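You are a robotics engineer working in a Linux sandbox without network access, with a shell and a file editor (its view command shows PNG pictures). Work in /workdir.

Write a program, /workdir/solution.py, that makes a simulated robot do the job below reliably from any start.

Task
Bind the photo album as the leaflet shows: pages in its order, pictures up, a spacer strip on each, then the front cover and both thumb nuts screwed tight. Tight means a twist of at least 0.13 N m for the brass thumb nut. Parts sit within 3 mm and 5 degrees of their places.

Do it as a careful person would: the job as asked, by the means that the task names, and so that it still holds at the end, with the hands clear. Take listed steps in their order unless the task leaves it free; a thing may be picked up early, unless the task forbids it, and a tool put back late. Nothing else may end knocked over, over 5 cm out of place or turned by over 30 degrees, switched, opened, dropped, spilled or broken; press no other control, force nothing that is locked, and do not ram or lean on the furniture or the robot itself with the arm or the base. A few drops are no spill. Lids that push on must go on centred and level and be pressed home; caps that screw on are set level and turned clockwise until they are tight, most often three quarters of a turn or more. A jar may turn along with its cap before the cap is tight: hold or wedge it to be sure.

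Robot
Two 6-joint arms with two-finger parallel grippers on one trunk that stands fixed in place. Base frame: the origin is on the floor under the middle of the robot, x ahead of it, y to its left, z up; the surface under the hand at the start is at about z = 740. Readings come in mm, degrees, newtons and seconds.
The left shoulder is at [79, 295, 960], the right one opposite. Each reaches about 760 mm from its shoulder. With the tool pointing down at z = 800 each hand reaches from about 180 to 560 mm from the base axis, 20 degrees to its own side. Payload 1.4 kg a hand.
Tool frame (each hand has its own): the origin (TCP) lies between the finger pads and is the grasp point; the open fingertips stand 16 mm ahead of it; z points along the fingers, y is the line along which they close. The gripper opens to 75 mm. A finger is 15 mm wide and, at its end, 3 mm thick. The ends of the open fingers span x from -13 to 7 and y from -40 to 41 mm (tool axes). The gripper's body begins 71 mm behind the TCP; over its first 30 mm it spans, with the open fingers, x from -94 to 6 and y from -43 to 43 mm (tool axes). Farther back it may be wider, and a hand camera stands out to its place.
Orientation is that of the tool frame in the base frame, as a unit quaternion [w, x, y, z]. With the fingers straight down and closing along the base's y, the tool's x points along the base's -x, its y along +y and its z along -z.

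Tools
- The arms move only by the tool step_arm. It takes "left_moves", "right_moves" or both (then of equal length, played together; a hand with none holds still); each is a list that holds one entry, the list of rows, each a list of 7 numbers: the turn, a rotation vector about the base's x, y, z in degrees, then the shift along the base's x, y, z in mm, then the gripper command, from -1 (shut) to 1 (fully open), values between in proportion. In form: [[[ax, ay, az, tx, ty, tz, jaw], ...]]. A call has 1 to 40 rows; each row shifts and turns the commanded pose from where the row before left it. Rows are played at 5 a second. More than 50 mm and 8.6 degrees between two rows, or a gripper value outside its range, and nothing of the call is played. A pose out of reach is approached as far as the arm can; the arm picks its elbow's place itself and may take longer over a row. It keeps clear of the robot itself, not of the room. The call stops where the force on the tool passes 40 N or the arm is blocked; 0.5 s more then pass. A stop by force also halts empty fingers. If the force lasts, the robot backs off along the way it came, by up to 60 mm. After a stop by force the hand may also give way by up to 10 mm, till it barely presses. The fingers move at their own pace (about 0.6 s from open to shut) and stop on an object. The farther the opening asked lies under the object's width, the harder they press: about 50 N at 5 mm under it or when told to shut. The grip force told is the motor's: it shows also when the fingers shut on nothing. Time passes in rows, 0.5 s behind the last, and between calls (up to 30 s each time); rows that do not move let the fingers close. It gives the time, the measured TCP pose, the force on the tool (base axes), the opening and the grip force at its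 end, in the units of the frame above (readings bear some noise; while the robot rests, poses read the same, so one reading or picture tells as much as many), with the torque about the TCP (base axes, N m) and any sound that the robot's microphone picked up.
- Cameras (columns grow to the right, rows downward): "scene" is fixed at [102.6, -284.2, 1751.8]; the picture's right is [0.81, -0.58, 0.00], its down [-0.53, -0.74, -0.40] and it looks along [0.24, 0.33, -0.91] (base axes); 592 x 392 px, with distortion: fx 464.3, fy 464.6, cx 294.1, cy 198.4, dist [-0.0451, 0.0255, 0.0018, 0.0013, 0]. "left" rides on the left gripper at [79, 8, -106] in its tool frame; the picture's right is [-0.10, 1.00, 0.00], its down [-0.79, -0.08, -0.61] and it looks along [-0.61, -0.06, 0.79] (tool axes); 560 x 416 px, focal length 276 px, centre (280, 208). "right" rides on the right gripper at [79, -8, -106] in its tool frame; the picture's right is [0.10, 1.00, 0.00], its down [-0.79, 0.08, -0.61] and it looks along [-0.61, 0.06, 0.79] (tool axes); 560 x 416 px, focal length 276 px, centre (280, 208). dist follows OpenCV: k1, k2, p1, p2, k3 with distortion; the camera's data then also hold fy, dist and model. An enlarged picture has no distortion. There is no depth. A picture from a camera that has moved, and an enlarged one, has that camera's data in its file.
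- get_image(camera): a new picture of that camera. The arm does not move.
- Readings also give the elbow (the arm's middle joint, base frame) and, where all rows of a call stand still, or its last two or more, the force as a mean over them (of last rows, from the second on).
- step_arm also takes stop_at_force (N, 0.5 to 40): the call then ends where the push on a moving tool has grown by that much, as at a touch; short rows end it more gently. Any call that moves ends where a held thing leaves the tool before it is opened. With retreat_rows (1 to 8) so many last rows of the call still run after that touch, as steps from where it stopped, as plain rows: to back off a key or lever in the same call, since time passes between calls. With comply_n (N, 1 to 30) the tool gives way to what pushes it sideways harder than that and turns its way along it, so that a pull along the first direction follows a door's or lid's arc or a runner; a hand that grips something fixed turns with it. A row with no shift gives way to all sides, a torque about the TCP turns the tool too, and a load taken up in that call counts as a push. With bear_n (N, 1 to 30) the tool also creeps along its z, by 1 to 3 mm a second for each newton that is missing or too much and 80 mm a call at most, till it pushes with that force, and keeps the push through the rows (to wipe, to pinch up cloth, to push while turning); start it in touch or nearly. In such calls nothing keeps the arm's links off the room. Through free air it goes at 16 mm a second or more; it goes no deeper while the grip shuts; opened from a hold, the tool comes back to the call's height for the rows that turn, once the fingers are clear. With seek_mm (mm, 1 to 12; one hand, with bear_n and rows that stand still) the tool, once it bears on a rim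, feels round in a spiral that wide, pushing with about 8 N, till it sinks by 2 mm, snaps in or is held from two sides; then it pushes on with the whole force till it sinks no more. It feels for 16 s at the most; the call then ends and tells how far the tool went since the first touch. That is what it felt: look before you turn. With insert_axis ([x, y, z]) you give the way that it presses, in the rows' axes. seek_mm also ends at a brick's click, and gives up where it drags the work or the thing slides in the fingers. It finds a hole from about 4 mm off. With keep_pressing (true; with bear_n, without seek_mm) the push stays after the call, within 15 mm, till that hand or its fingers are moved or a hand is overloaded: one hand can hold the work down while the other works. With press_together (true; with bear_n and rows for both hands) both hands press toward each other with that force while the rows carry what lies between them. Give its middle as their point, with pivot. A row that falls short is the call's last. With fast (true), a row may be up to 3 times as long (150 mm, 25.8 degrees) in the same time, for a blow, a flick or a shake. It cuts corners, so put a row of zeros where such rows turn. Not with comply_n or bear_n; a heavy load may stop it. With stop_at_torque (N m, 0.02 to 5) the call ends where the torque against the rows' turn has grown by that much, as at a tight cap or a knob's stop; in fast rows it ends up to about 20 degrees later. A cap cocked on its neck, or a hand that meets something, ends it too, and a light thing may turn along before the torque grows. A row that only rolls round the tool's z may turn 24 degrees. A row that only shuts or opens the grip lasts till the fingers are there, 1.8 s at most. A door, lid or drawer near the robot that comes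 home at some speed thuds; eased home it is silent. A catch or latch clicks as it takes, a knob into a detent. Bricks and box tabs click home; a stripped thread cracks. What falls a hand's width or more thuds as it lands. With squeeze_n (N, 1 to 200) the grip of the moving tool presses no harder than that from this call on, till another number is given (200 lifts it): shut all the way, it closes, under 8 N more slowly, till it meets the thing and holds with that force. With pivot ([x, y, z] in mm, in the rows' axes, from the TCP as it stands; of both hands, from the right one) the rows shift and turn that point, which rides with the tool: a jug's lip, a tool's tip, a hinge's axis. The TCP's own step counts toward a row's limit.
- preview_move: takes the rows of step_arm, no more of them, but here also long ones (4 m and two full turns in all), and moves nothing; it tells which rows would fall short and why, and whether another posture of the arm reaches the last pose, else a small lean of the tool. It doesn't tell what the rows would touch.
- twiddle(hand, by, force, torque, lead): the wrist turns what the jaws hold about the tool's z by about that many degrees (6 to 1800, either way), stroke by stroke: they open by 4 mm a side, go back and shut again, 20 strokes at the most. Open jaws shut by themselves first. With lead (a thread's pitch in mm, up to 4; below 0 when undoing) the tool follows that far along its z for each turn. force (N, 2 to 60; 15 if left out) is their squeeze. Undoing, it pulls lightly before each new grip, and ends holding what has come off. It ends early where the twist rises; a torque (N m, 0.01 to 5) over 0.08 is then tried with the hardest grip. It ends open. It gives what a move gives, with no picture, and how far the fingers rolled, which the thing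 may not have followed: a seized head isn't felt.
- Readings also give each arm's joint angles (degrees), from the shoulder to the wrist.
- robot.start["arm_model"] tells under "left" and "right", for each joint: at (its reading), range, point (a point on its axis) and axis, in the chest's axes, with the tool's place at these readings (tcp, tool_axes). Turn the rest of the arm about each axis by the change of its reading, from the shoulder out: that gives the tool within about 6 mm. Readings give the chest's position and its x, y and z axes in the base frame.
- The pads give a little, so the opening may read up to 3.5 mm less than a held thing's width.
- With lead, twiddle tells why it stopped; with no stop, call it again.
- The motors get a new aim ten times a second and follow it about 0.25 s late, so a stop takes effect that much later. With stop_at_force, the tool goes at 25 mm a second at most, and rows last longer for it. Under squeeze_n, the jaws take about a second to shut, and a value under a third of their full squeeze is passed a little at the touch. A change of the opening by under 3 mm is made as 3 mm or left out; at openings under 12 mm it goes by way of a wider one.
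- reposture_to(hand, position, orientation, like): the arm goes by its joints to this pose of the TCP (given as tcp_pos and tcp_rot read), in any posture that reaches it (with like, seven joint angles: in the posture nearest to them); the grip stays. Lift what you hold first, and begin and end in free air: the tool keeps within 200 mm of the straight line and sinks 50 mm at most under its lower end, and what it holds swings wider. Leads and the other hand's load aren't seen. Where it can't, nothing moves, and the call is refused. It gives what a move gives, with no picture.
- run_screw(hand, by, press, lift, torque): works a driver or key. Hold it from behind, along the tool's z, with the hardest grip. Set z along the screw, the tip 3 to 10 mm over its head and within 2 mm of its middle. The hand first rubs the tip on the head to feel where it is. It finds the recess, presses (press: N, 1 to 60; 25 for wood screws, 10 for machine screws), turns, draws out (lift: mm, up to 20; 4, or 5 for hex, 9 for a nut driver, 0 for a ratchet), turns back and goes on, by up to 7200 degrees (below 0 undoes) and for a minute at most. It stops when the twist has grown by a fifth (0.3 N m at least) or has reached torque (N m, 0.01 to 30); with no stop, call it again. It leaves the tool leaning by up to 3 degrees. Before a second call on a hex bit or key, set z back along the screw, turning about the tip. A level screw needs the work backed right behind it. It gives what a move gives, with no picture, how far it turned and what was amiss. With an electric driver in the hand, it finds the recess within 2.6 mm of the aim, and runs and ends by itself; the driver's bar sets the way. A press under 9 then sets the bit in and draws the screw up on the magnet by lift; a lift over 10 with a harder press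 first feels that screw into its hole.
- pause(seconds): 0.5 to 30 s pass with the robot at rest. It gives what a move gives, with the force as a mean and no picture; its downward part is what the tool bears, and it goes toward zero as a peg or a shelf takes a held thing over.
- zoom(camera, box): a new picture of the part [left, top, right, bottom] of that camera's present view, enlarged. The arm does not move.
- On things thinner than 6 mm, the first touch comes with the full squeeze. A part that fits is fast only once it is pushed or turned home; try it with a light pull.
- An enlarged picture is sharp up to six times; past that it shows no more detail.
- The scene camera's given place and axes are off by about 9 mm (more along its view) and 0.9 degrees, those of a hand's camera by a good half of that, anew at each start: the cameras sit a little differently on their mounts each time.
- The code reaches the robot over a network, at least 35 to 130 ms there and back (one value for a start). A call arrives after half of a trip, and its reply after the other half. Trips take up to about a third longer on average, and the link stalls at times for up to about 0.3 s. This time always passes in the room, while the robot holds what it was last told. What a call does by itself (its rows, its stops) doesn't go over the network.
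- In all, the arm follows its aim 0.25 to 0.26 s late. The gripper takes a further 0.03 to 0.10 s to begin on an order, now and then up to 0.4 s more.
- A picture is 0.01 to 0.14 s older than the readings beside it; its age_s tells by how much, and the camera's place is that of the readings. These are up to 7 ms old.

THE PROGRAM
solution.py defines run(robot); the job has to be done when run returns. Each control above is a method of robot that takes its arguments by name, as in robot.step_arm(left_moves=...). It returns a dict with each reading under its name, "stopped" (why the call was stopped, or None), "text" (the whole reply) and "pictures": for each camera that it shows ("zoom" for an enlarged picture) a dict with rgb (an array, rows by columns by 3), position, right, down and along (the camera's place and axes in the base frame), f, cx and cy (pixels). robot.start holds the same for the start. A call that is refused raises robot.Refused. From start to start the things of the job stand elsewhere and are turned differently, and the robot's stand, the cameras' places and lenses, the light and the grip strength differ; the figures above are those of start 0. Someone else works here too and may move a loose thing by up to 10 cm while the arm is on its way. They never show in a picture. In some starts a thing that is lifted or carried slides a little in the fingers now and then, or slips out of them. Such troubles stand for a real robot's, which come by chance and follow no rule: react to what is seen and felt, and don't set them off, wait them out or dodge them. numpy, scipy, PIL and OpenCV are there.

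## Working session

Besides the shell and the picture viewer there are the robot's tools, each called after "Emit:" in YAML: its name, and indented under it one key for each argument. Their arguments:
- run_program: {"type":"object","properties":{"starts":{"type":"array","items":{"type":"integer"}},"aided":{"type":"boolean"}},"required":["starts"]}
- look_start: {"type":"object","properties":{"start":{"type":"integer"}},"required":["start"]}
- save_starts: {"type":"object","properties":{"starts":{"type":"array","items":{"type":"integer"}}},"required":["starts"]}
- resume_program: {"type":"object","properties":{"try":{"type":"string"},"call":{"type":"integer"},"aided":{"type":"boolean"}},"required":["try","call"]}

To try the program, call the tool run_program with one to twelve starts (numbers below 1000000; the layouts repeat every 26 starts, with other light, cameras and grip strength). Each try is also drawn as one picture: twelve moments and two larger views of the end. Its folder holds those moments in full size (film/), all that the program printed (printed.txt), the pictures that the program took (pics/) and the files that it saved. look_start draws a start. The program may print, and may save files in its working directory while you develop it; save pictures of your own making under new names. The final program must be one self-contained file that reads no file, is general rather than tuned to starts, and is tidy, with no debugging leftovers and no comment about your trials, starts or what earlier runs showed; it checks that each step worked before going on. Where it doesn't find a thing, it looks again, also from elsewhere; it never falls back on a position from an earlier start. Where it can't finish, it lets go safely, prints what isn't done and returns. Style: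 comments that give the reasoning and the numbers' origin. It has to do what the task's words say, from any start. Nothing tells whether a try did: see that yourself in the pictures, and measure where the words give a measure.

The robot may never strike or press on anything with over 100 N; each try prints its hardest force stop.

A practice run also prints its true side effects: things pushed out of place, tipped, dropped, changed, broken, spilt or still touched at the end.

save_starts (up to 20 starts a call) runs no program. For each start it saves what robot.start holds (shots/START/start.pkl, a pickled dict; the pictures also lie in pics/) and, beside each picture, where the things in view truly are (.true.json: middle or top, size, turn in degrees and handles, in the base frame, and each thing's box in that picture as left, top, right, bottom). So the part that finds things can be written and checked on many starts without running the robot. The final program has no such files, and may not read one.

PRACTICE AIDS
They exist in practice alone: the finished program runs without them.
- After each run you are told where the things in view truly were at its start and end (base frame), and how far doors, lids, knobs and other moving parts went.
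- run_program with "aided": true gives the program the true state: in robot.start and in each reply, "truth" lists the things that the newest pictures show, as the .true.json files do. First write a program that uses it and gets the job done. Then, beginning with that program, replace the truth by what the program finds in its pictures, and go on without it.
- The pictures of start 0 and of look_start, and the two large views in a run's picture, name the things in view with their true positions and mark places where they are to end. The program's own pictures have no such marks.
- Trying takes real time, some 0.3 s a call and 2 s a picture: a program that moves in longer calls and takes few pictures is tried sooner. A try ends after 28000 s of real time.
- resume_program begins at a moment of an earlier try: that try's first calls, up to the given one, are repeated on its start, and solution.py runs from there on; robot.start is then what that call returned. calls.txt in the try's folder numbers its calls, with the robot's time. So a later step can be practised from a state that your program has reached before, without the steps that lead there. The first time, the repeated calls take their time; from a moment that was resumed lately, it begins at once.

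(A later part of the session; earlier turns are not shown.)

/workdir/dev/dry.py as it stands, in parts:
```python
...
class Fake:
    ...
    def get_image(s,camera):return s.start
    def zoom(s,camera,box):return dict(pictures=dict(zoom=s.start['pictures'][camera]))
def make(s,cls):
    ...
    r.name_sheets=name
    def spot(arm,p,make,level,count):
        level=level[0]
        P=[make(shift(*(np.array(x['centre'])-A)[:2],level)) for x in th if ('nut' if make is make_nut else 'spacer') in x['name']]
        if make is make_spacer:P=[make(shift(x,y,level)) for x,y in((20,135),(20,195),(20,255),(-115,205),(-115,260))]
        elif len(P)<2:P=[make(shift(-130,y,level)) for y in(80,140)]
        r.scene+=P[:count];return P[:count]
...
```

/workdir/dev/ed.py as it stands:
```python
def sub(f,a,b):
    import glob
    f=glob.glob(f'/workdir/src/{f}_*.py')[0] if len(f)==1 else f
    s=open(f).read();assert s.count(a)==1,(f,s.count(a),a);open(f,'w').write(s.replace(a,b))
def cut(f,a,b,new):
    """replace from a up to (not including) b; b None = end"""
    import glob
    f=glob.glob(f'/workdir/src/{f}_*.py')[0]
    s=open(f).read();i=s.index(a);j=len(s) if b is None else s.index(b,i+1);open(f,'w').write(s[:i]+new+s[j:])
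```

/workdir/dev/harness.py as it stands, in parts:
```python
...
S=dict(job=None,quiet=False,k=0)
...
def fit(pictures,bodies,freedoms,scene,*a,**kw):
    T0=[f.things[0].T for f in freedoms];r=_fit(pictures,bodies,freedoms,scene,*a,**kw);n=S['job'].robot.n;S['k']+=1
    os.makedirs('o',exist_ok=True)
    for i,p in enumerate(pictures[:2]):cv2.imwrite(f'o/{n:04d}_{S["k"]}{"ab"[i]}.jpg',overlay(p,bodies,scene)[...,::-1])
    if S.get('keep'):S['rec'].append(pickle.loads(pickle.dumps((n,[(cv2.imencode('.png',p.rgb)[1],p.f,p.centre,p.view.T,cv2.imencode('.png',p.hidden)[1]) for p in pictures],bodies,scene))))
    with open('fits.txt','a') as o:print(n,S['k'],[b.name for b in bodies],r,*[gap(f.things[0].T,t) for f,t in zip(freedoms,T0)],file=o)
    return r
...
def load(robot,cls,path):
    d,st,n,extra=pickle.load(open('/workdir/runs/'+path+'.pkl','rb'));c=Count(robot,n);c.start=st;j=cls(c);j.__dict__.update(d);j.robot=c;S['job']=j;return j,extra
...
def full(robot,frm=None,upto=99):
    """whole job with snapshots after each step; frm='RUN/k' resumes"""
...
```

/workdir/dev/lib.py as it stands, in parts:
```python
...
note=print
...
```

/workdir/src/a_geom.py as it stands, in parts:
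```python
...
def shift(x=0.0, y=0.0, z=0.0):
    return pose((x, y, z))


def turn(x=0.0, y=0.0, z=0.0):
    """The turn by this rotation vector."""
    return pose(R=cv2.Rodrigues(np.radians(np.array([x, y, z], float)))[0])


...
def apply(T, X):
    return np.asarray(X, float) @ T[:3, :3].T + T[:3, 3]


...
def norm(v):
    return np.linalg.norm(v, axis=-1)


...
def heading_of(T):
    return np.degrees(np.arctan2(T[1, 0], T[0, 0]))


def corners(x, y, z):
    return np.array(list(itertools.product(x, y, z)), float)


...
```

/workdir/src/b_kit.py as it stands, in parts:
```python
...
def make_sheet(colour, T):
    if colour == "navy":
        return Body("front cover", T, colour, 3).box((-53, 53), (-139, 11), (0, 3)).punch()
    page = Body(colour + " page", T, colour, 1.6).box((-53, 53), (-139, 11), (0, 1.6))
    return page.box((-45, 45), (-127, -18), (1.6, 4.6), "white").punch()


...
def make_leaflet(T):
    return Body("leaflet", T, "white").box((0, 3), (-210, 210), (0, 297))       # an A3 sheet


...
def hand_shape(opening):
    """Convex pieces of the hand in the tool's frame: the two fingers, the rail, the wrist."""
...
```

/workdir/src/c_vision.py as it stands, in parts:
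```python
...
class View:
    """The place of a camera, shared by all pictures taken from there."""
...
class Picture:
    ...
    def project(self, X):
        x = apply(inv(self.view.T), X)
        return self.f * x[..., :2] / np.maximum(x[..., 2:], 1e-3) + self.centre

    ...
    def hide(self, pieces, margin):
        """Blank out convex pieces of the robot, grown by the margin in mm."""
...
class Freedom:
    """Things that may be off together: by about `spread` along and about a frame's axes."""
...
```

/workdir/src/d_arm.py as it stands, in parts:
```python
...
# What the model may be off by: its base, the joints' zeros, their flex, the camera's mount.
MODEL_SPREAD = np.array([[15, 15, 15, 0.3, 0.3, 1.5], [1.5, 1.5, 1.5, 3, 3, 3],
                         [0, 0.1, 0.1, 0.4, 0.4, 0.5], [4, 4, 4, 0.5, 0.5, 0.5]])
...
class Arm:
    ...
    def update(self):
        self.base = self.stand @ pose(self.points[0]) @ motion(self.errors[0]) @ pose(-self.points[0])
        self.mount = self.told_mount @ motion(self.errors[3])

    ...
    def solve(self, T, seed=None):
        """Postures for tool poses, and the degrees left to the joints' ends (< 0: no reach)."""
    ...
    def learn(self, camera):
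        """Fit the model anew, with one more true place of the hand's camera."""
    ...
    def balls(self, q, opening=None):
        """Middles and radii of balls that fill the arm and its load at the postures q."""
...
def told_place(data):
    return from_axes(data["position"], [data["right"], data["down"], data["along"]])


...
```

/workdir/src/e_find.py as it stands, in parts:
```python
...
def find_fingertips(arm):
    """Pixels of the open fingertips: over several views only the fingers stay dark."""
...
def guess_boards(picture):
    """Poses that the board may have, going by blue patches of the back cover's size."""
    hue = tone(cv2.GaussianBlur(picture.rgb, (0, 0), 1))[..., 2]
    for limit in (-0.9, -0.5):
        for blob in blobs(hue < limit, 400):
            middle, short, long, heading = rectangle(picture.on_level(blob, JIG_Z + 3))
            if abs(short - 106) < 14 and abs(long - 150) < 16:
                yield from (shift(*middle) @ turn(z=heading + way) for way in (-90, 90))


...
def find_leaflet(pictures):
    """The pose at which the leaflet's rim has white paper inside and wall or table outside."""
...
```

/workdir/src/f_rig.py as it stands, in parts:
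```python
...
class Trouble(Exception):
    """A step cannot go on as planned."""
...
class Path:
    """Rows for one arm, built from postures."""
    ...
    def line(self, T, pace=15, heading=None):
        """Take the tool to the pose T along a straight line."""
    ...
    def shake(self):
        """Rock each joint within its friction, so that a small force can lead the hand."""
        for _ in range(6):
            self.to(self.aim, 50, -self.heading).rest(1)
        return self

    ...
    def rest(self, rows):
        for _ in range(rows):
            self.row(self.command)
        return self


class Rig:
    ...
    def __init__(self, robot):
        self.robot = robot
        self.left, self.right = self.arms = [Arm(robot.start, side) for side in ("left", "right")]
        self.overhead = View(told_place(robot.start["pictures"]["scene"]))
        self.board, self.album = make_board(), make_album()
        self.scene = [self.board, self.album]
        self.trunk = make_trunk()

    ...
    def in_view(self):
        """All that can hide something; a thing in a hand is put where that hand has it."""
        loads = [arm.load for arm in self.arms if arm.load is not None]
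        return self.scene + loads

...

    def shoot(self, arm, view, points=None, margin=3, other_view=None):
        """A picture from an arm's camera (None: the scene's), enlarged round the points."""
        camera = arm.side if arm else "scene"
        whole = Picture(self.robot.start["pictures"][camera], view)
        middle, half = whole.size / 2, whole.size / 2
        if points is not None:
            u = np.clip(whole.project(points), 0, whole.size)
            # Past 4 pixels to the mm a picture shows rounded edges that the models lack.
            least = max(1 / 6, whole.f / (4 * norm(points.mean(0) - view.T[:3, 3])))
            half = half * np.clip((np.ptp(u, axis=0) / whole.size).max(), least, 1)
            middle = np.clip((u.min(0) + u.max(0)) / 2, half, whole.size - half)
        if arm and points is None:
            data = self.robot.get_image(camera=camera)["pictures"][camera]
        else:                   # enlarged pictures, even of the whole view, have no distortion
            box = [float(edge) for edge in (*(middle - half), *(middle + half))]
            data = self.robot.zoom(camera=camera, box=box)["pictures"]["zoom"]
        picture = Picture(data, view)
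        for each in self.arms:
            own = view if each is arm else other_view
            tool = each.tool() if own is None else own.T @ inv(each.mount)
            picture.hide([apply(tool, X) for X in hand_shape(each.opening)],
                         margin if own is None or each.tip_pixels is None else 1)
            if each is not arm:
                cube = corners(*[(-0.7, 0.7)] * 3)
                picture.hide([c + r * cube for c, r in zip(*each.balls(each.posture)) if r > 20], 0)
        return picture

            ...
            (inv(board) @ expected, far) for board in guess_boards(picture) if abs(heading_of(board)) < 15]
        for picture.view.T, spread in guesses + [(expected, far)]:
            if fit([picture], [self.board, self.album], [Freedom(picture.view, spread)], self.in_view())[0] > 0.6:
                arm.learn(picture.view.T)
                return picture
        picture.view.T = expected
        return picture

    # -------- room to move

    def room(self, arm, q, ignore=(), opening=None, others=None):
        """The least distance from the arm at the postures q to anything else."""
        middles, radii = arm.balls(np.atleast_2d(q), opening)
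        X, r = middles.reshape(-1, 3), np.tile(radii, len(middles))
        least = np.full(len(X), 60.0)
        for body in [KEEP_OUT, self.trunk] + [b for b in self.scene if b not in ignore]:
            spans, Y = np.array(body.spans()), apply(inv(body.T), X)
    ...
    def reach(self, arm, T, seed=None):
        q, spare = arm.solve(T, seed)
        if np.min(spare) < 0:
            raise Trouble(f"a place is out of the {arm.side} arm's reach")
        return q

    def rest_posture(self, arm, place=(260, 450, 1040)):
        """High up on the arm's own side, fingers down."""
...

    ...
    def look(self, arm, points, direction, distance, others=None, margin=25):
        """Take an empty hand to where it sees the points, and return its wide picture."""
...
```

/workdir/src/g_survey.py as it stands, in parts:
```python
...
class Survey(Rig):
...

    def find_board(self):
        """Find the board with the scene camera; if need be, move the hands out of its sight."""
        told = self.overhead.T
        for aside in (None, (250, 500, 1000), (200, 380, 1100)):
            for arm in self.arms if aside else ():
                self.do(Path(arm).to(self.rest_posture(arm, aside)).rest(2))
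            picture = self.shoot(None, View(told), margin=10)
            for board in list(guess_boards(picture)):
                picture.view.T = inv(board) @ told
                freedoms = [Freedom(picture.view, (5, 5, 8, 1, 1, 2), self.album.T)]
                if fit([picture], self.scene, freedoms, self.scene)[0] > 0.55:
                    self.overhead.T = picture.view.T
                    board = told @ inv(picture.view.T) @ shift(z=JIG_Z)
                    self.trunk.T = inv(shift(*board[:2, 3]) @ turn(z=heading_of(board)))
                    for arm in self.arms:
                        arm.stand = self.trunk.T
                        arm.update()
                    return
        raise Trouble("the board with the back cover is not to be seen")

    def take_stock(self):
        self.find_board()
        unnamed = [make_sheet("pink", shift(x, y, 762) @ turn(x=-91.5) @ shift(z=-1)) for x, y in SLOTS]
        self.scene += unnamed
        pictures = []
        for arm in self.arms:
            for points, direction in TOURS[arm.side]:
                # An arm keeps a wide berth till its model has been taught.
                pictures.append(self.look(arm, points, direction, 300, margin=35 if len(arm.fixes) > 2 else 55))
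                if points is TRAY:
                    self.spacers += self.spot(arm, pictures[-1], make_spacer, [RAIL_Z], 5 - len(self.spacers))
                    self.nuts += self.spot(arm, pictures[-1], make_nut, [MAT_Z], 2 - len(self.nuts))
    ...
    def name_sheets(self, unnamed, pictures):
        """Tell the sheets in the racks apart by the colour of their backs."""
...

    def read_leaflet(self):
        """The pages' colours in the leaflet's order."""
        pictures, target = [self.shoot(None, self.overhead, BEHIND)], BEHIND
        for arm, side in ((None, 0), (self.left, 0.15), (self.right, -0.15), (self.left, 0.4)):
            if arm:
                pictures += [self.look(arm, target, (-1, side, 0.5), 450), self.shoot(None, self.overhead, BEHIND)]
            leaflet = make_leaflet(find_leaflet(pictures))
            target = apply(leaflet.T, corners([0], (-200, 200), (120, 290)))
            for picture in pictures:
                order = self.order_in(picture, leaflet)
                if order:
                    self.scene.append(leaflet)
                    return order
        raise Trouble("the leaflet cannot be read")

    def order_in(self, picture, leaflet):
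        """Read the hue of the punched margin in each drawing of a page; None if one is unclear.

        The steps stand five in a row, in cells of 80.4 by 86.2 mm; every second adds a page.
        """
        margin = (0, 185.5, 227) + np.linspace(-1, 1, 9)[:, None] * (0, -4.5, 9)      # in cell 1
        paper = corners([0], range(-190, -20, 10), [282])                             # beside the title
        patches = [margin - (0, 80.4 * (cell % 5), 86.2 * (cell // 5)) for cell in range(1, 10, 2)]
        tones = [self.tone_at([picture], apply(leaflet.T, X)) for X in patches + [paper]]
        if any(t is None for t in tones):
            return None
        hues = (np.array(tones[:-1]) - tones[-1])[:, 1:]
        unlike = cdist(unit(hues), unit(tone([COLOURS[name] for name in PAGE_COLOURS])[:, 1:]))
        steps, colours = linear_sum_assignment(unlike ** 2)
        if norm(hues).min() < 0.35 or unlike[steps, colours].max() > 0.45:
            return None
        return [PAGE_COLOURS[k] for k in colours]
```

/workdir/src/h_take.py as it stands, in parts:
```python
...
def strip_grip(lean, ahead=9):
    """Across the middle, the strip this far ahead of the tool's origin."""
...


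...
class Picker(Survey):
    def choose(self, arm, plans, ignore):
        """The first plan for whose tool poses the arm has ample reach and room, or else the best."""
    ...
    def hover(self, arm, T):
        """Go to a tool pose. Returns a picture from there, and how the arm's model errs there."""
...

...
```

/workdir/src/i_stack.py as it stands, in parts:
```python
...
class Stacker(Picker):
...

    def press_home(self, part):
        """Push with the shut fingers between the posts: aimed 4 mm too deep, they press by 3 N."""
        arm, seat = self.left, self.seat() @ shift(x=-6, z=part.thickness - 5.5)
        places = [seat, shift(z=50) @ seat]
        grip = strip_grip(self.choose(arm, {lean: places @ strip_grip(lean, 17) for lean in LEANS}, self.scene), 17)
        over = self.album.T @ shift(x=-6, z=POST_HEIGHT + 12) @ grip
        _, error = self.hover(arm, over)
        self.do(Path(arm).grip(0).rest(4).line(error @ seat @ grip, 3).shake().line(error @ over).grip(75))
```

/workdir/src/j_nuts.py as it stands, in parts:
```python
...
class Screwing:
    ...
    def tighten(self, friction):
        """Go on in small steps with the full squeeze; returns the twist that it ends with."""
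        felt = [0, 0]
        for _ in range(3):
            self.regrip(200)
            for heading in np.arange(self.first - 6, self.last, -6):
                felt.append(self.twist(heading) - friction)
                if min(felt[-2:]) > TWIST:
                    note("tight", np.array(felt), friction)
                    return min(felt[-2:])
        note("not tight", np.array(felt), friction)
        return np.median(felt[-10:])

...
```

```bash
cd /workdir; python - <<'E'
import sys;sys.path.insert(0,'dev')
from ed import *
sub('d','[[15, 15, 15, 0.3, 0.3, 1.5],','[[30, 30, 15, 0.3, 0.3, 3],')
sub('e','''    for limit in (-0.9, -0.5):
''','''    for limit in (-0.5, -0.9, -0.1, -1.3, 0.3):     # the light may have a warm or a cold cast
''')
sub('f','''        self.overhead = View(told_place(robot.start["pictures"]["scene"]))
''','')
cut('f','    def shoot(','    # -------- room','''    def shoot(self, arm, view, points=None, other_view=None):
        """A picture from a hand's camera, enlarged round the points, with the robot blanked out."""
        if points is None:
            data = self.robot.get_image(camera=arm.side)["pictures"][arm.side]
        else:
            whole = Picture(arm.lens, view)
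            u = np.clip(whole.project(points), 0, whole.size)
            # Past 4 pixels to the mm a picture shows rounded edges that the models lack.
            least = max(1 / 6, whole.f / (4 * norm(points.mean(0) - view.T[:3, 3])))
            half = whole.size / 2 * np.clip((np.ptp(u, axis=0) / whole.size).max(), least, 1)
            middle = np.clip((u.min(0) + u.max(0)) / 2, half, whole.size - half)
            box = [float(edge) for edge in (*(middle - half), *(middle + half))]
            data = self.robot.zoom(camera=arm.side, box=box)["pictures"]["zoom"]
        picture, other = Picture(data, view), self.other(arm)
        for each, own in ((arm, view), (other, other_view)):
            tool = each.tool() if own is None else own.T @ inv(each.mount)
            margin = 6 if each.tip_pixels is None else 3 if own is None else 1
            picture.hide([apply(tool, X) for X in hand_shape(each.opening)], margin)
        cube = corners(*[(-0.7, 0.7)] * 3)
        picture.hide([middle + r * cube for middle, r in zip(*other.balls(other.posture)) if r > 20], 0)
        return picture

    def place_camera(self, picture, known):
        """Fit a wide picture's view to the board. Unless it is well known, the back cover leads the way."""
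        expected = picture.view.T
        guesses = [(expected, (3, 3, 3, 0.7, 0.7, 0.7), None)] if known else [
            (inv(board) @ expected, (4, 4, 12, 3, 3, 2), shift(z=JIG_Z)) for board in guess_boards(picture)]
        for picture.view.T, spread, pivot in guesses + [(expected, (8, 8, 8, 3, 3, 3), None)]:
            if fit([picture], [self.board, self.album], [Freedom(picture.view, spread, pivot)], self.in_view())[0] > 0.6:
                return True
        picture.view.T = expected
        return False

    def fix(self, arm):
        """Find a hand's true place from a wide picture of the board, and return the picture."""
        picture = self.shoot(arm, View(arm.tool() @ arm.mount))
        known = len(arm.fixes) > 2
        if arm.opening > 74.5:
            arm.light = arm.light + picture.rgb.max(-1).astype(np.float32)
            arm.tip_pixels = find_fingertips(arm) if known else None
        if self.place_camera(picture, known):
            arm.learn(picture.view.T)
        return picture

''')
sub('e','''                yield from (shift(*middle) @ turn(z=heading + way) for way in (-90, 90))
''','''                yield shift(*middle) @ turn(z=heading % 180 - 90)       # the racks are on the right
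''')
cut('g','    def find_board(','    def spot(','''    def find_board(self):
        """Look for the board from high up, where nothing on the table can be in the way."""
        arm = self.left
        for y, lean in ((140, 15), (20, 18), (260, 12), (140, 28), (140, 3)):
            self.do(Path(arm).to(self.reach(arm, shift(350, y, 1100) @ turn(y=-lean) @ DOWN)).rest(3))
            told = arm.tool() @ arm.mount
            picture = self.shoot(arm, View(told))
            if self.place_camera(picture, False):
                board = told @ inv(picture.view.T) @ shift(z=JIG_Z)
                arm.stand = inv(shift(*board[:2, 3]) @ turn(z=heading_of(board)))
                return arm.learn(picture.view.T)
        raise Trouble("the board with the back cover is not to be seen")

    def take_stock(self):
        unnamed = [make_sheet("pink", shift(x, y, 762) @ turn(x=-91.5) @ shift(z=-1)) for x, y in SLOTS]
        self.scene += unnamed
        self.find_board()
        pictures = []
        for arm in self.arms:
            for points, direction in TOURS[arm.side]:
                if not self.right.fixes:
                    self.trunk.T = self.right.stand = self.left.base
                    self.right.update()
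                # An arm keeps a wide berth till its model has been taught.
                pictures.append(self.look(arm, points, direction, 300, margin=35 if len(arm.fixes) > 2 else 55))
                if points is TRAY:
                    self.spacers += self.spot(arm, pictures[-1], make_spacer, [RAIL_Z], 5 - len(self.spacers))
                    self.nuts += self.spot(arm, pictures[-1], make_nut, [MAT_Z], 2 - len(self.nuts))
        self.name_sheets(unnamed, pictures)

''')
cut('g','    def read_leaflet(','    def order_in(','''    def read_leaflet(self):
        """The pages' colours in the leaflet's order."""
        pictures, target = [self.look(self.right, BEHIND, (-1, -0.4, 0.5), 450)], BEHIND
        for arm, side in ((self.left, 0.15), (self.right, -0.15), (self.left, 0.4)):
            pictures.append(self.look(arm, target, (-1, side, 0.5), 450))
            leaflet = make_leaflet(find_leaflet(pictures))
            target = apply(leaflet.T, corners([0], (-200, 200), (120, 290)))
            order = self.order_in(self.shoot(arm, pictures[-1].view, target), leaflet)
            note("leaflet", leaflet.T[:3, 3], heading_of(leaflet.T), order)
            if order:
                self.scene.append(leaflet)
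                return order
        raise Trouble("the leaflet cannot be read")

''')
cut('i','    def press_home(',None,'''    def press_home(self, part):
        """Push a part down the posts with the shut fingers: aimed 3 mm too deep, they press by 2 N.

        Off centre, it can rest on the small step where the thread ends, so they first rub it round.
        """
        arm, seat = self.left, self.seat() @ shift(x=-6, z=part.thickness - 4.5)
        top = shift(z=part.T[2, 3] - self.seat()[2, 3]) @ seat
        places = [seat, shift(z=50) @ seat]
        grip = strip_grip(self.choose(arm, {lean: places @ strip_grip(lean, 17) for lean in LEANS}, self.scene), 17)
        over = self.album.T @ shift(x=-6, z=POST_HEIGHT + 12) @ grip
        _, error = self.hover(arm, over)
        path = Path(arm).grip(0).rest(4).line(error @ top @ grip, 3)
        for angle in np.radians(range(0, 541, 45)):
            path.line(error @ top @ shift(2.5 * np.cos(angle), 2.5 * np.sin(angle)) @ grip, CREEP)
        self.do(path.line(error @ seat @ grip, 3).shake().line(error @ over).grip(75))
''')
sub('j','''        felt = [0, 0]
''','''        felt = [0, 0, 0]
''')
sub('j','''                if min(felt[-2:]) > TWIST:
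                    note("tight", np.array(felt), friction)
                    return min(felt[-2:])
''','''                if min(felt[-3:]) > TWIST:
                    note("tight", np.array(felt), friction)
                    return np.median(felt[-3:])
''')
E
python - <<'E'
import pickle,numpy as np,os
P=np.array([[pickle.load(open(f'/workdir/shots/{s}/start.pkl','rb'))[h+'_tcp_pos'] for h in('left','right')] for s in os.listdir('/workdir/shots')])
print(P.min(0),P.max(0))
E
cat > solution.py <<'E'
import sys; sys.path.insert(0,'/workdir/dev')
from harness import *
@guarded
def run(robot):
    S['keep']=True
    j=full(robot,upto=0);print(len(j.spacers),len(j.nuts),inv(j.left.base)[:3,3],inv(j.right.base)[:3,3],heading_of(j.left.base),{k:v.T[:2,3].round() for k,v in j.sheets.items()})
E
```

```text
[[ 226.4  120.5  992.5]
 [ 246.7 -482.8  990.9]] [[ 334.1  497.7 1033.2]
 [ 314.6 -111.7 1019.6]]
```

Emit:
run_program:
  starts: [27,45,50,44,36,55,52,32]
  aided: true

```text
start 27: the program ran to its end; ended at 0 s after 0 calls; force stops 0; side effects: none; picture: runs/032_start27/film.png
truly, at the start (base frame, mm): pink album page middle [530.0, -266.0, 826.0], turned 90.0 degrees; brown spacer strip middle [505.0, 250.0, 760.0], turned -90.0 degrees; yellow album page middle [380.0, -196.0, 826.0], turned 90.0 degrees; brown spacer strip middle [505.0, 190.0, 760.0], turned -90.0 degrees; green album page middle [530.0, -336.0, 826.0], turned 90.0 degrees; brown spacer strip middle [505.0, 130.0, 760.0], turned -90.0 degrees; orange album page middle [530.0, -196.0, 826.0], turned 90.0 degrees; brown spacer strip middle [370.0, 255.0, 760.0], turned -90.0 degrees; purple album page middle [380.0, -266.0, 826.0], turned 90.0 degrees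; brown spacer strip middle [370.0, 200.0, 760.0], turned -90.0 degrees; album front cover middle [380.0, -340.0, 826.0], turned -50.0 degrees; brass thumb nut middle [355.0, 135.0, 752.0], turned 90.0 degrees; brass thumb nut middle [355.0, 75.0, 752.0], turned 90.0 degrees; album back cover middle [485.0, -5.0, 802.0], turned -90.0 degrees; bookbinding project board middle [455.0, -50.0, 762.0], turned -90.0 degrees
truly, at the end (base frame, mm): pink album page middle [530.0, -266.0, 826.0], turned 90.0 degrees; brown spacer strip middle [505.0, 250.0, 760.0], turned -90.0 degrees; yellow album page middle [380.0, -196.0, 826.0], turned 90.0 degrees; brown spacer strip middle [505.0, 190.0, 760.0], turned -90.0 degrees; green album page middle [530.0, -336.0, 826.0], turned 90.0 degrees; brown spacer strip middle [505.0, 130.0, 760.0], turned -90.0 degrees; orange album page middle [530.0, -196.0, 826.0], turned 90.0 degrees; brown spacer strip middle [370.0, 255.0, 760.0], turned -90.0 degrees; purple album page middle [380.0, -266.0, 826.0], turned 90.0 degrees; brown spacer strip middle [370.0, 200.0, 760.0], turned -90.0 degrees; album front cover middle [380.0, -340.0, 826.0], turned -50.0 degrees; brass thumb nut middle [355.0, 135.0, 752.0], turned 90.0 degrees; brass thumb nut middle [355.0, 75.0, 752.0], turned 90.0 degrees; album back cover middle [485.0, -5.0, 802.0], turned -90.0 degrees; bookbinding project board middle [455.0, -50.0, 762.0], turned -90.0 degrees
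FAILED Trouble("a place is out of the left arm's reach")

start 45: the program ran to its end; ended at 0 s after 0 calls; force stops 0; side effects: none; picture: runs/032_start45/film.png
truly, at the start (base frame, mm): pink album page middle [530.0, -116.0, 826.0], turned 90.0 degrees; brown spacer strip middle [505.0, 400.0, 760.0], turned -90.0 degrees; yellow album page middle [380.0, -46.0, 826.0], turned 90.0 degrees; brown spacer strip middle [505.0, 340.0, 760.0], turned -90.0 degrees; green album page middle [530.0, -186.0, 826.0], turned 90.0 degrees; brown spacer strip middle [505.0, 280.0, 760.0], turned -90.0 degrees; orange album page middle [530.0, -46.0, 826.0], turned 90.0 degrees; brown spacer strip middle [370.0, 405.0, 760.0], turned -90.0 degrees; purple album page middle [380.0, -116.0, 826.0], turned 90.0 degrees; brown spacer strip middle [370.0, 350.0, 760.0], turned -90.0 degrees; album front cover middle [380.0, -190.0, 826.0], turned -50.0 degrees; brass thumb nut middle [355.0, 285.0, 752.0], turned 90.0 degrees; brass thumb nut middle [355.0, 225.0, 752.0], turned 90.0 degrees; album back cover middle [485.0, 145.0, 802.0], turned -90.0 degrees; bookbinding project board middle [455.0, 100.0, 762.0], turned -90.0 degrees; keepsake box middle [465.0, -635.0, 755.0], turned -90.0 degrees
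truly, at the end (base frame, mm): pink album page middle [530.0, -116.0, 826.0], turned 90.0 degrees; brown spacer strip middle [505.0, 400.0, 760.0], turned -90.0 degrees; yellow album page middle [380.0, -46.0, 826.0], turned 90.0 degrees; brown spacer strip middle [505.0, 340.0, 760.0], turned -90.0 degrees; green album page middle [530.0, -186.0, 826.0], turned 90.0 degrees; brown spacer strip middle [505.0, 280.0, 760.0], turned -90.0 degrees; orange album page middle [530.0, -46.0, 826.0], turned 90.0 degrees; brown spacer strip middle [370.0, 405.0, 760.0], turned -90.0 degrees; purple album page middle [380.0, -116.0, 826.0], turned 90.0 degrees; brown spacer strip middle [370.0, 350.0, 760.0], turned -90.0 degrees; album front cover middle [380.0, -190.0, 826.0], turned -50.0 degrees; brass thumb nut middle [355.0, 285.0, 752.0], turned 90.0 degrees; brass thumb nut middle [355.0, 225.0, 752.0], turned 90.0 degrees; album back cover middle [485.0, 145.0, 802.0], turned -90.0 degrees; bookbinding project board middle [455.0, 100.0, 762.0], turned -90.0 degrees; keepsake box middle [465.0, -635.0, 755.0], turned -90.0 degrees
FAILED Trouble("a place is out of the left arm's reach")

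start 50: the program ran to its end; ended at 0 s after 0 calls; force stops 0; side effects: none; picture: runs/032_start50/film.png
truly, at the start (base frame, mm): pink album page middle [530.0, -215.0, 826.0], turned 90.0 degrees; brown spacer strip middle [505.0, 300.0, 760.0], turned -90.0 degrees; yellow album page middle [380.0, -146.0, 826.0], turned 90.0 degrees; brown spacer strip middle [505.0, 240.0, 760.0], turned -90.0 degrees; green album page middle [530.0, -285.0, 826.0], turned 90.0 degrees; brown spacer strip middle [505.0, 180.0, 760.0], turned -90.0 degrees; orange album page middle [530.0, -145.0, 826.0], turned 90.0 degrees; brown spacer strip middle [370.0, 305.0, 760.0], turned -90.0 degrees; purple album page middle [380.0, -216.0, 826.0], turned 90.0 degrees; brown spacer strip middle [370.0, 250.0, 760.0], turned -90.0 degrees; album front cover middle [380.0, -290.0, 826.0], turned -50.0 degrees; brass thumb nut middle [355.0, 185.0, 752.0], turned 90.0 degrees; brass thumb nut middle [355.0, 125.0, 752.0], turned 90.0 degrees; keepsake box middle [465.0, -735.0, 755.0], turned -90.0 degrees; folded red t-shirt middle [501.0, -737.0, 775.0], turned -89.0 degrees; folded green t-shirt middle [508.0, -736.0, 754.0], turned -91.0 degrees
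truly, at the end (base frame, mm): pink album page middle [530.0, -215.0, 826.0], turned 90.0 degrees; brown spacer strip middle [505.0, 300.0, 760.0], turned -90.0 degrees; yellow album page middle [380.0, -146.0, 826.0], turned 90.0 degrees; brown spacer strip middle [505.0, 240.0, 760.0], turned -90.0 degrees; green album page middle [530.0, -285.0, 826.0], turned 90.0 degrees; brown spacer strip middle [505.0, 180.0, 760.0], turned -90.0 degrees; orange album page middle [530.0, -145.0, 826.0], turned 90.0 degrees; brown spacer strip middle [370.0, 305.0, 760.0], turned -90.0 degrees; purple album page middle [380.0, -216.0, 826.0], turned 90.0 degrees; brown spacer strip middle [370.0, 250.0, 760.0], turned -90.0 degrees; album front cover middle [380.0, -290.0, 826.0], turned -50.0 degrees; brass thumb nut middle [355.0, 185.0, 752.0], turned 90.0 degrees; brass thumb nut middle [355.0, 125.0, 752.0], turned 90.0 degrees; keepsake box middle [465.0, -735.0, 755.0], turned -90.0 degrees; folded red t-shirt middle [501.0, -737.0, 775.0], turned -89.0 degrees; folded green t-shirt middle [508.0, -736.0, 754.0], turned -91.0 degrees
FAILED Trouble("a place is out of the left arm's reach")

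start 44: the program ran to its end; ended at 0 s after 0 calls; force stops 0; side effects: none; picture: runs/032_start44/film.png
truly, at the start (base frame, mm): pink album page middle [480.0, -216.0, 826.0], turned 90.0 degrees; brown spacer strip middle [455.0, 300.0, 760.0], turned -90.0 degrees; yellow album page middle [330.0, -146.0, 826.0], turned 90.0 degrees; brown spacer strip middle [455.0, 240.0, 760.0], turned -90.0 degrees; green album page middle [480.0, -286.0, 826.0], turned 90.0 degrees; brown spacer strip middle [455.0, 180.0, 760.0], turned -90.0 degrees; orange album page middle [480.0, -146.0, 826.0], turned 90.0 degrees; brown spacer strip middle [320.0, 305.0, 760.0], turned -90.0 degrees; purple album page middle [330.0, -216.0, 826.0], turned 90.0 degrees; brown spacer strip middle [320.0, 250.0, 760.0], turned -90.0 degrees; album front cover middle [330.0, -290.0, 826.0], turned -51.0 degrees; brass thumb nut middle [305.0, 185.0, 752.0], turned 90.0 degrees; brass thumb nut middle [295.0, 138.0, 752.0], turned 39.0 degrees; album back cover middle [435.0, 45.0, 802.0], turned -90.0 degrees; bookbinding project board middle [405.0, 0.0, 762.0], turned -90.0 degrees; folded red t-shirt middle [450.0, -737.0, 775.0], turned -89.0 degrees
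truly, at the end (base frame, mm): pink album page middle [480.0, -216.0, 826.0], turned 90.0 degrees; brown spacer strip middle [455.0, 300.0, 760.0], turned -90.0 degrees; yellow album page middle [330.0, -146.0, 826.0], turned 90.0 degrees; brown spacer strip middle [455.0, 240.0, 760.0], turned -90.0 degrees; green album page middle [480.0, -286.0, 826.0], turned 90.0 degrees; brown spacer strip middle [455.0, 180.0, 760.0], turned -90.0 degrees; orange album page middle [480.0, -146.0, 826.0], turned 90.0 degrees; brown spacer strip middle [320.0, 305.0, 760.0], turned -90.0 degrees; purple album page middle [330.0, -216.0, 826.0], turned 90.0 degrees; brown spacer strip middle [320.0, 250.0, 760.0], turned -90.0 degrees; album front cover middle [330.0, -290.0, 826.0], turned -51.0 degrees; brass thumb nut middle [305.0, 185.0, 752.0], turned 90.0 degrees; brass thumb nut middle [295.0, 138.0, 752.0], turned 39.0 degrees; album back cover middle [435.0, 45.0, 802.0], turned -90.0 degrees; bookbinding project board middle [405.0, 0.0, 762.0], turned -90.0 degrees; folded red t-shirt middle [450.0, -737.0, 775.0], turned -89.0 degrees
FAILED Trouble("a place is out of the left arm's reach")

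start 36: the program ran to its end; ended at 0 s after 0 calls; force stops 0; side effects: none; picture: runs/032_start36/film.png
truly, at the start (base frame, mm): pink album page middle [580.0, -216.0, 826.0], turned 90.0 degrees; brown spacer strip middle [555.0, 300.0, 760.0], turned -90.0 degrees; yellow album page middle [430.0, -146.0, 826.0], turned 90.0 degrees; brown spacer strip middle [555.0, 240.0, 760.0], turned -90.0 degrees; green album page middle [580.0, -286.0, 826.0], turned 90.0 degrees; brown spacer strip middle [555.0, 180.0, 760.0], turned -90.0 degrees; orange album page middle [580.0, -146.0, 826.0], turned 90.0 degrees; brown spacer strip middle [420.0, 305.0, 760.0], turned -90.0 degrees; purple album page middle [430.0, -216.0, 826.0], turned 90.0 degrees; brown spacer strip middle [420.0, 250.0, 760.0], turned -90.0 degrees; album front cover middle [430.0, -290.0, 826.0], turned -50.0 degrees; brass thumb nut middle [405.0, 185.0, 752.0], turned 90.0 degrees; brass thumb nut middle [405.0, 125.0, 752.0], turned 90.0 degrees
truly, at the end (base frame, mm): pink album page middle [580.0, -216.0, 826.0], turned 90.0 degrees; brown spacer strip middle [555.0, 300.0, 760.0], turned -90.0 degrees; yellow album page middle [430.0, -146.0, 826.0], turned 90.0 degrees; brown spacer strip middle [555.0, 240.0, 760.0], turned -90.0 degrees; green album page middle [580.0, -286.0, 826.0], turned 90.0 degrees; brown spacer strip middle [555.0, 180.0, 760.0], turned -90.0 degrees; orange album page middle [580.0, -146.0, 826.0], turned 90.0 degrees; brown spacer strip middle [420.0, 305.0, 760.0], turned -90.0 degrees; purple album page middle [430.0, -216.0, 826.0], turned 90.0 degrees; brown spacer strip middle [420.0, 250.0, 760.0], turned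 -90.0 degrees; album front cover middle [430.0, -290.0, 826.0], turned -50.0 degrees; brass thumb nut middle [405.0, 185.0, 752.0], turned 90.0 degrees; brass thumb nut middle [405.0, 125.0, 752.0], turned 90.0 degrees
FAILED Trouble("a place is out of the left arm's reach")

start 55: the program ran to its end; ended at 0 s after 0 calls; force stops 0; side effects: none; picture: runs/032_start55/film.png
truly, at the start (base frame, mm): pink album page middle [480.0, -165.0, 826.0], turned 90.0 degrees; brown spacer strip middle [455.0, 350.0, 760.0], turned -90.0 degrees; yellow album page middle [330.0, -96.0, 826.0], turned 90.0 degrees; brown spacer strip middle [455.0, 290.0, 760.0], turned -90.0 degrees; green album page middle [480.0, -235.0, 826.0], turned 90.0 degrees; brown spacer strip middle [455.0, 230.0, 760.0], turned -90.0 degrees; orange album page middle [480.0, -95.0, 826.0], turned 90.0 degrees; brown spacer strip middle [320.0, 355.0, 760.0], turned -90.0 degrees; purple album page middle [330.0, -166.0, 826.0], turned 90.0 degrees; brown spacer strip middle [320.0, 300.0, 760.0], turned -90.0 degrees; album front cover middle [330.0, -240.0, 826.0], turned -49.0 degrees; brass thumb nut middle [305.0, 235.0, 752.0], turned 90.0 degrees; brass thumb nut middle [318.0, 161.0, 752.0], turned -103.0 degrees; album back cover middle [435.0, 95.0, 802.0], turned -90.0 degrees; bookbinding project board middle [405.0, 50.0, 762.0], turned -90.0 degrees; folded red t-shirt middle [451.0, -687.0, 775.0], turned -89.0 degrees
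truly, at the end (base frame, mm): pink album page middle [480.0, -165.0, 826.0], turned 90.0 degrees; brown spacer strip middle [455.0, 350.0, 760.0], turned -90.0 degrees; yellow album page middle [330.0, -96.0, 826.0], turned 90.0 degrees; brown spacer strip middle [455.0, 290.0, 760.0], turned -90.0 degrees; green album page middle [480.0, -235.0, 826.0], turned 90.0 degrees; brown spacer strip middle [455.0, 230.0, 760.0], turned -90.0 degrees; orange album page middle [480.0, -95.0, 826.0], turned 90.0 degrees; brown spacer strip middle [320.0, 355.0, 760.0], turned -90.0 degrees; purple album page middle [330.0, -166.0, 826.0], turned 90.0 degrees; brown spacer strip middle [320.0, 300.0, 760.0], turned -90.0 degrees; album front cover middle [330.0, -240.0, 826.0], turned -49.0 degrees; brass thumb nut middle [305.0, 235.0, 752.0], turned 90.0 degrees; brass thumb nut middle [318.0, 161.0, 752.0], turned -103.0 degrees; album back cover middle [435.0, 95.0, 802.0], turned -90.0 degrees; bookbinding project board middle [405.0, 50.0, 762.0], turned -90.0 degrees; folded red t-shirt middle [451.0, -687.0, 775.0], turned -89.0 degrees
FAILED Trouble("a place is out of the left arm's reach")

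start 52: the program ran to its end; ended at 0 s after 0 calls; force stops 0; side effects: none; picture: runs/032_start52/film.png
truly, at the start (base frame, mm): pink album page middle [480.0, -216.0, 826.0], turned 90.0 degrees; brown spacer strip middle [455.0, 300.0, 760.0], turned -90.0 degrees; yellow album page middle [330.0, -146.0, 826.0], turned 90.0 degrees; brown spacer strip middle [455.0, 240.0, 760.0], turned -90.0 degrees; green album page middle [480.0, -286.0, 826.0], turned 90.0 degrees; brown spacer strip middle [455.0, 180.0, 760.0], turned -90.0 degrees; orange album page middle [480.0, -146.0, 826.0], turned 90.0 degrees; brown spacer strip middle [320.0, 305.0, 760.0], turned -90.0 degrees; purple album page middle [330.0, -216.0, 826.0], turned 90.0 degrees; brown spacer strip middle [320.0, 250.0, 760.0], turned -90.0 degrees; album front cover middle [330.0, -290.0, 826.0], turned -51.0 degrees; brass thumb nut middle [304.0, 193.0, 752.0], turned 75.0 degrees; brass thumb nut middle [293.0, 138.0, 752.0], turned -109.0 degrees; album back cover middle [435.0, 45.0, 802.0], turned -90.0 degrees; bookbinding project board middle [405.0, 0.0, 762.0], turned -90.0 degrees; keepsake box middle [415.0, -735.0, 755.0], turned -90.0 degrees
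truly, at the end (base frame, mm): pink album page middle [480.0, -216.0, 826.0], turned 90.0 degrees; brown spacer strip middle [455.0, 300.0, 760.0], turned -90.0 degrees; yellow album page middle [330.0, -146.0, 826.0], turned 90.0 degrees; brown spacer strip middle [455.0, 240.0, 760.0], turned -90.0 degrees; green album page middle [480.0, -286.0, 826.0], turned 90.0 degrees; brown spacer strip middle [455.0, 180.0, 760.0], turned -90.0 degrees; orange album page middle [480.0, -146.0, 826.0], turned 90.0 degrees; brown spacer strip middle [320.0, 305.0, 760.0], turned -90.0 degrees; purple album page middle [330.0, -216.0, 826.0], turned 90.0 degrees; brown spacer strip middle [320.0, 250.0, 760.0], turned -90.0 degrees; album front cover middle [330.0, -290.0, 826.0], turned -51.0 degrees; brass thumb nut middle [304.0, 193.0, 752.0], turned 75.0 degrees; brass thumb nut middle [293.0, 138.0, 752.0], turned -109.0 degrees; album back cover middle [435.0, 45.0, 802.0], turned -90.0 degrees; bookbinding project board middle [405.0, 0.0, 762.0], turned -90.0 degrees; keepsake box middle [415.0, -735.0, 755.0], turned -90.0 degrees
FAILED Trouble("a place is out of the left arm's reach")

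start 32: the program ran to its end; ended at 0 s after 0 calls; force stops 0; side effects: none; picture: runs/032_start32/film.png
truly, at the start (base frame, mm): pink album page middle [580.0, -215.0, 826.0], turned 90.0 degrees; brown spacer strip middle [555.0, 300.0, 760.0], turned -90.0 degrees; yellow album page middle [430.0, -146.0, 826.0], turned 90.0 degrees; brown spacer strip middle [555.0, 240.0, 760.0], turned -90.0 degrees; green album page middle [580.0, -285.0, 826.0], turned 90.0 degrees; brown spacer strip middle [555.0, 180.0, 760.0], turned -90.0 degrees; orange album page middle [580.0, -145.0, 826.0], turned 90.0 degrees; brown spacer strip middle [420.0, 305.0, 760.0], turned -90.0 degrees; purple album page middle [430.0, -216.0, 826.0], turned 90.0 degrees; brown spacer strip middle [420.0, 250.0, 760.0], turned -90.0 degrees; album front cover middle [430.0, -290.0, 826.0], turned -50.0 degrees; brass thumb nut middle [405.0, 185.0, 752.0], turned 90.0 degrees; brass thumb nut middle [405.0, 125.0, 752.0], turned 90.0 degrees; album back cover middle [535.0, 45.0, 802.0], turned -90.0 degrees; bookbinding project board middle [505.0, 0.0, 762.0], turned -90.0 degrees
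truly, at the end (base frame, mm): pink album page middle [580.0, -215.0, 826.0], turned 90.0 degrees; brown spacer strip middle [555.0, 300.0, 760.0], turned -90.0 degrees; yellow album page middle [430.0, -146.0, 826.0], turned 90.0 degrees; brown spacer strip middle [555.0, 240.0, 760.0], turned -90.0 degrees; green album page middle [580.0, -285.0, 826.0], turned 90.0 degrees; brown spacer strip middle [555.0, 180.0, 760.0], turned -90.0 degrees; orange album page middle [580.0, -145.0, 826.0], turned 90.0 degrees; brown spacer strip middle [420.0, 305.0, 760.0], turned -90.0 degrees; purple album page middle [430.0, -216.0, 826.0], turned 90.0 degrees; brown spacer strip middle [420.0, 250.0, 760.0], turned -90.0 degrees; album front cover middle [430.0, -290.0, 826.0], turned -50.0 degrees; brass thumb nut middle [405.0, 185.0, 752.0], turned 90.0 degrees; brass thumb nut middle [405.0, 125.0, 752.0], turned 90.0 degrees; album back cover middle [535.0, 45.0, 802.0], turned -90.0 degrees; bookbinding project board middle [505.0, 0.0, 762.0], turned -90.0 degrees
FAILED Trouble("a place is out of the left arm's reach")
```

```bash
cd /workdir; for r in $(ls runs | grep ^030); do echo "#### $r"; grep '^spot' runs/$r/log.txt | awk '{printf "%s:%s ",$2,$NF}'; echo; dev/L $r | sed 's/array//g' | tail -5 | cut -c1-130; grep "'board'" runs/$r/fits.txt | sed -E "s/.*cover'\] \[([0-9.]+).*/\1/" | tr '\n' ' '; echo; done
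```

```text
(no output)
```

```bash
cd /workdir; python - <<'E'
import sys;sys.path.insert(0,'dev')
from lib import *
st=pickle.load(open('shots/27/start.pkl','rb'));a=Arm(st,'left')
A=np.array([[x,y,785] for x in(435,535) for y in(-55,145)])
for x,y,z,lean,h in((350,140,1060,15,0),(330,140,1080,20,0),(330,140,1080,20,-20),(330,140,1100,25,-20),(330,20,1060,20,-20),(330,280,1080,20,-20),(330,140,1080,35,-20),(300,140,1040,5,-20)):
    T=shift(x,y,z)@turn(z=h)@turn(y=-lean)@DOWN;q,s=a.solve(T);p=Picture(a.lens,View(T@a.mount))
    print(x,y,z,lean,h,round(float(s),1),p.project(A).round().astype(int).tolist())
E
```

```text
350 140 1060 15 0 5.0 [[139, 94], [284, 79], [169, 150], [289, 139]]
330 140 1080 20 0 5.7 [[142, 80], [283, 64], [172, 133], [288, 122]]
330 140 1080 20 -20 8.6 [[191, 112], [309, 56], [227, 151], [331, 111]]
330 140 1100 25 -20 9.8 [[187, 83], [308, 23], [225, 124], [329, 82]]
330 20 1060 20 -20 7.1 [[257, 89], [410, 19], [286, 137], [414, 89]]
330 280 1080 20 -20 8.1 [[128, 141], [222, 97], [169, 173], [255, 140]]
330 140 1080 35 -20 27.0 [[173, 48], [308, -22], [217, 92], [331, 46]]
300 140 1040 5 -20 2.1 [[208, 194], [322, 147], [239, 230], [342, 195]]
```

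```bash
cd /workdir; python - <<'E'
import sys;sys.path.insert(0,'dev')
from ed import *
sub('g','''        for y, lean in ((140, 15), (20, 18), (260, 12), (140, 28), (140, 3)):
            self.do(Path(arm).to(self.reach(arm, shift(350, y, 1100) @ turn(y=-lean) @ DOWN)).rest(3))
''','''        self.do(Path(self.right).to(self.rest_posture(self.right)))
        for y, z, lean in ((140, 1080, 20), (40, 1060, 20), (280, 1100, 26), (140, 1060, 32), (140, 1040, 10)):
            self.do(Path(arm).to(self.reach(arm, shift(330, y, z) @ turn(z=-20) @ turn(y=-lean) @ DOWN)).rest(3))
''')
from lib import *
st=pickle.load(open('shots/27/start.pkl','rb'));a=Arm(st,'left')
print([a.solve(shift(330,y,z)@turn(z=-20)@turn(y=-l)@DOWN)[1] for y,z,l in ((140, 1080, 20), (40, 1060, 20), (280, 1100, 26), (140, 1060, 32), (140, 1040, 10))])
E
cat > dev/S <<'E'
#!/bin/bash
# survey summary
for r in $(ls /workdir/runs | grep ^$1); do echo "#### $r"; grep '^spot' /workdir/runs/$r/log.txt | awk '{printf "%s:%s ",substr($2,1,2),$NF}'; grep "'board', 'back cover'\]" /workdir/runs/$r/fits.txt | head -${2:-18} | sed -E "s/.*cover'\] \[0?([0-9.]+).*/\1/" | tr '\n' ' '; echo; done
E
chmod +x dev/S
```

```text
[array(8.6), array(8.98), array(9.67), array(27.91), array(6.58)]
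```

Emit:
run_program:
  starts: [27,45]
  aided: true

```text
start 27: the program ran to its end; ended at 98 s after 57 calls; force stops 0; side effects: none; picture: runs/033_start27/film.png
truly, at the start (base frame, mm): pink album page middle [530.0, -266.0, 826.0], turned 90.0 degrees; brown spacer strip middle [505.0, 250.0, 760.0], turned -90.0 degrees; yellow album page middle [380.0, -196.0, 826.0], turned 90.0 degrees; brown spacer strip middle [505.0, 190.0, 760.0], turned -90.0 degrees; green album page middle [530.0, -336.0, 826.0], turned 90.0 degrees; brown spacer strip middle [505.0, 130.0, 760.0], turned -90.0 degrees; orange album page middle [530.0, -196.0, 826.0], turned 90.0 degrees; brown spacer strip middle [370.0, 255.0, 760.0], turned -90.0 degrees; purple album page middle [380.0, -266.0, 826.0], turned 90.0 degrees; brown spacer strip middle [370.0, 200.0, 760.0], turned -90.0 degrees; album front cover middle [380.0, -340.0, 826.0], turned -50.0 degrees; brass thumb nut middle [355.0, 135.0, 752.0], turned 90.0 degrees; brass thumb nut middle [355.0, 75.0, 752.0], turned 90.0 degrees; album back cover middle [485.0, -5.0, 802.0], turned -90.0 degrees; bookbinding project board middle [455.0, -50.0, 762.0], turned -90.0 degrees
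truly, at the end (base frame, mm): pink album page middle [530.0, -266.0, 826.0], turned 90.0 degrees; brown spacer strip middle [505.0, 250.0, 760.0], turned -90.0 degrees; yellow album page middle [380.0, -196.0, 826.0], turned 90.0 degrees; brown spacer strip middle [505.0, 190.0, 760.0], turned -90.0 degrees; green album page middle [530.0, -336.0, 826.0], turned 90.0 degrees; brown spacer strip middle [505.0, 130.0, 760.0], turned -90.0 degrees; orange album page middle [530.0, -196.0, 826.0], turned 90.0 degrees; brown spacer strip middle [370.0, 255.0, 760.0], turned -90.0 degrees; purple album page middle [380.0, -266.0, 826.0], turned 90.0 degrees; brown spacer strip middle [370.0, 200.0, 760.0], turned -90.0 degrees; album front cover middle [380.0, -340.0, 826.0], turned -50.0 degrees; brass thumb nut middle [355.0, 135.0, 752.0], turned 90.0 degrees; brass thumb nut middle [355.0, 75.0, 752.0], turned 90.0 degrees; album back cover middle [485.0, -5.0, 802.0], turned -90.0 degrees; bookbinding project board middle [455.0, -50.0, 762.0], turned -90.0 degrees; photo album leaflet middle [769.0, -90.0, 873.0], turned -97.0 degrees

start 45: the program ran to its end; ended at 84 s after 54 calls; force stops 0; side effects: none; picture: runs/033_start45/film.png
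truly, at the start (base frame, mm): pink album page middle [530.0, -116.0, 826.0], turned 90.0 degrees; brown spacer strip middle [505.0, 400.0, 760.0], turned -90.0 degrees; yellow album page middle [380.0, -46.0, 826.0], turned 90.0 degrees; brown spacer strip middle [505.0, 340.0, 760.0], turned -90.0 degrees; green album page middle [530.0, -186.0, 826.0], turned 90.0 degrees; brown spacer strip middle [505.0, 280.0, 760.0], turned -90.0 degrees; orange album page middle [530.0, -46.0, 826.0], turned 90.0 degrees; brown spacer strip middle [370.0, 405.0, 760.0], turned -90.0 degrees; purple album page middle [380.0, -116.0, 826.0], turned 90.0 degrees; brown spacer strip middle [370.0, 350.0, 760.0], turned -90.0 degrees; album front cover middle [380.0, -190.0, 826.0], turned -50.0 degrees; brass thumb nut middle [355.0, 285.0, 752.0], turned 90.0 degrees; brass thumb nut middle [355.0, 225.0, 752.0], turned 90.0 degrees; album back cover middle [485.0, 145.0, 802.0], turned -90.0 degrees; bookbinding project board middle [455.0, 100.0, 762.0], turned -90.0 degrees; keepsake box middle [465.0, -635.0, 755.0], turned -90.0 degrees
truly, at the end (base frame, mm): pink album page middle [530.0, -116.0, 826.0], turned 90.0 degrees; brown spacer strip middle [505.0, 400.0, 760.0], turned -90.0 degrees; yellow album page middle [380.0, -46.0, 826.0], turned 90.0 degrees; brown spacer strip middle [505.0, 340.0, 760.0], turned -90.0 degrees; green album page middle [530.0, -186.0, 826.0], turned 90.0 degrees; brown spacer strip middle [505.0, 280.0, 760.0], turned -90.0 degrees; orange album page middle [530.0, -46.0, 826.0], turned 90.0 degrees; brown spacer strip middle [370.0, 405.0, 760.0], turned -90.0 degrees; brown spacer strip middle [370.0, 350.0, 760.0], turned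 -90.0 degrees; album front cover middle [380.0, -190.0, 826.0], turned -50.0 degrees; brass thumb nut middle [355.0, 285.0, 752.0], turned 90.0 degrees; brass thumb nut middle [355.0, 225.0, 752.0], turned 90.0 degrees; album back cover middle [485.0, 145.0, 802.0], turned -90.0 degrees; bookbinding project board middle [455.0, 100.0, 762.0], turned -90.0 degrees; photo album leaflet middle [778.0, 201.0, 873.0], turned -90.0 degrees
```

```bash
cd /workdir; n=$(ls runs | tail -1 | cut -c1-3); dev/S $n; for r in $(ls runs | grep ^$n); do dev/L $r | sed 's/array//g' | tail -5 | cut -c1-170; done
```

```text
#### 033_start27
sp:0.86 sp:0.96 sp:0.85 th:0.91 th:0.91 sp:0.85 sp:0.93 . . .9 .89 .88 .96 .89 .94 .89 .83 .94 .96 .87 .92 .95 . . . 
#### 033_start45
sp:0.84 sp:0.9 sp:0.7 th:0.91 th:0.02 th:0.89 sp:0.78 sp:0.93 .92 .88 .88 .95 .86 .96 .89 .89 .93 .93 .88 .93 .96 . . . . 
leaflet [189.34 -75.45 749.] -6.410211984843203 ['pink', 'yellow', 'green', 'orange', 'purple']
['pink', 'yellow', 'green', 'orange', 'purple']
5 2 [489.46 -5.75 -5.6] [448.45 -.02 -3.25] .2434325292134889 {'orange': ([45., -196.]), 'pink': ([45., -266.]), 'green': ([46., -336.]), 'yellow': ([
leaflet [199.32 53.67 749.] .028255950682438698 ['pink', 'yellow', 'green', 'orange', 'purple']
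['pink', 'yellow', 'green', 'orange', 'purple']
5 2 [476.8 137.91 -.8] [473.9 146.54 -3.64] .42686574637243824 {'orange': ([45., -196.]), 'pink': ([45., -266.]), 'green': ([45., -336.]), 'yellow': (
```

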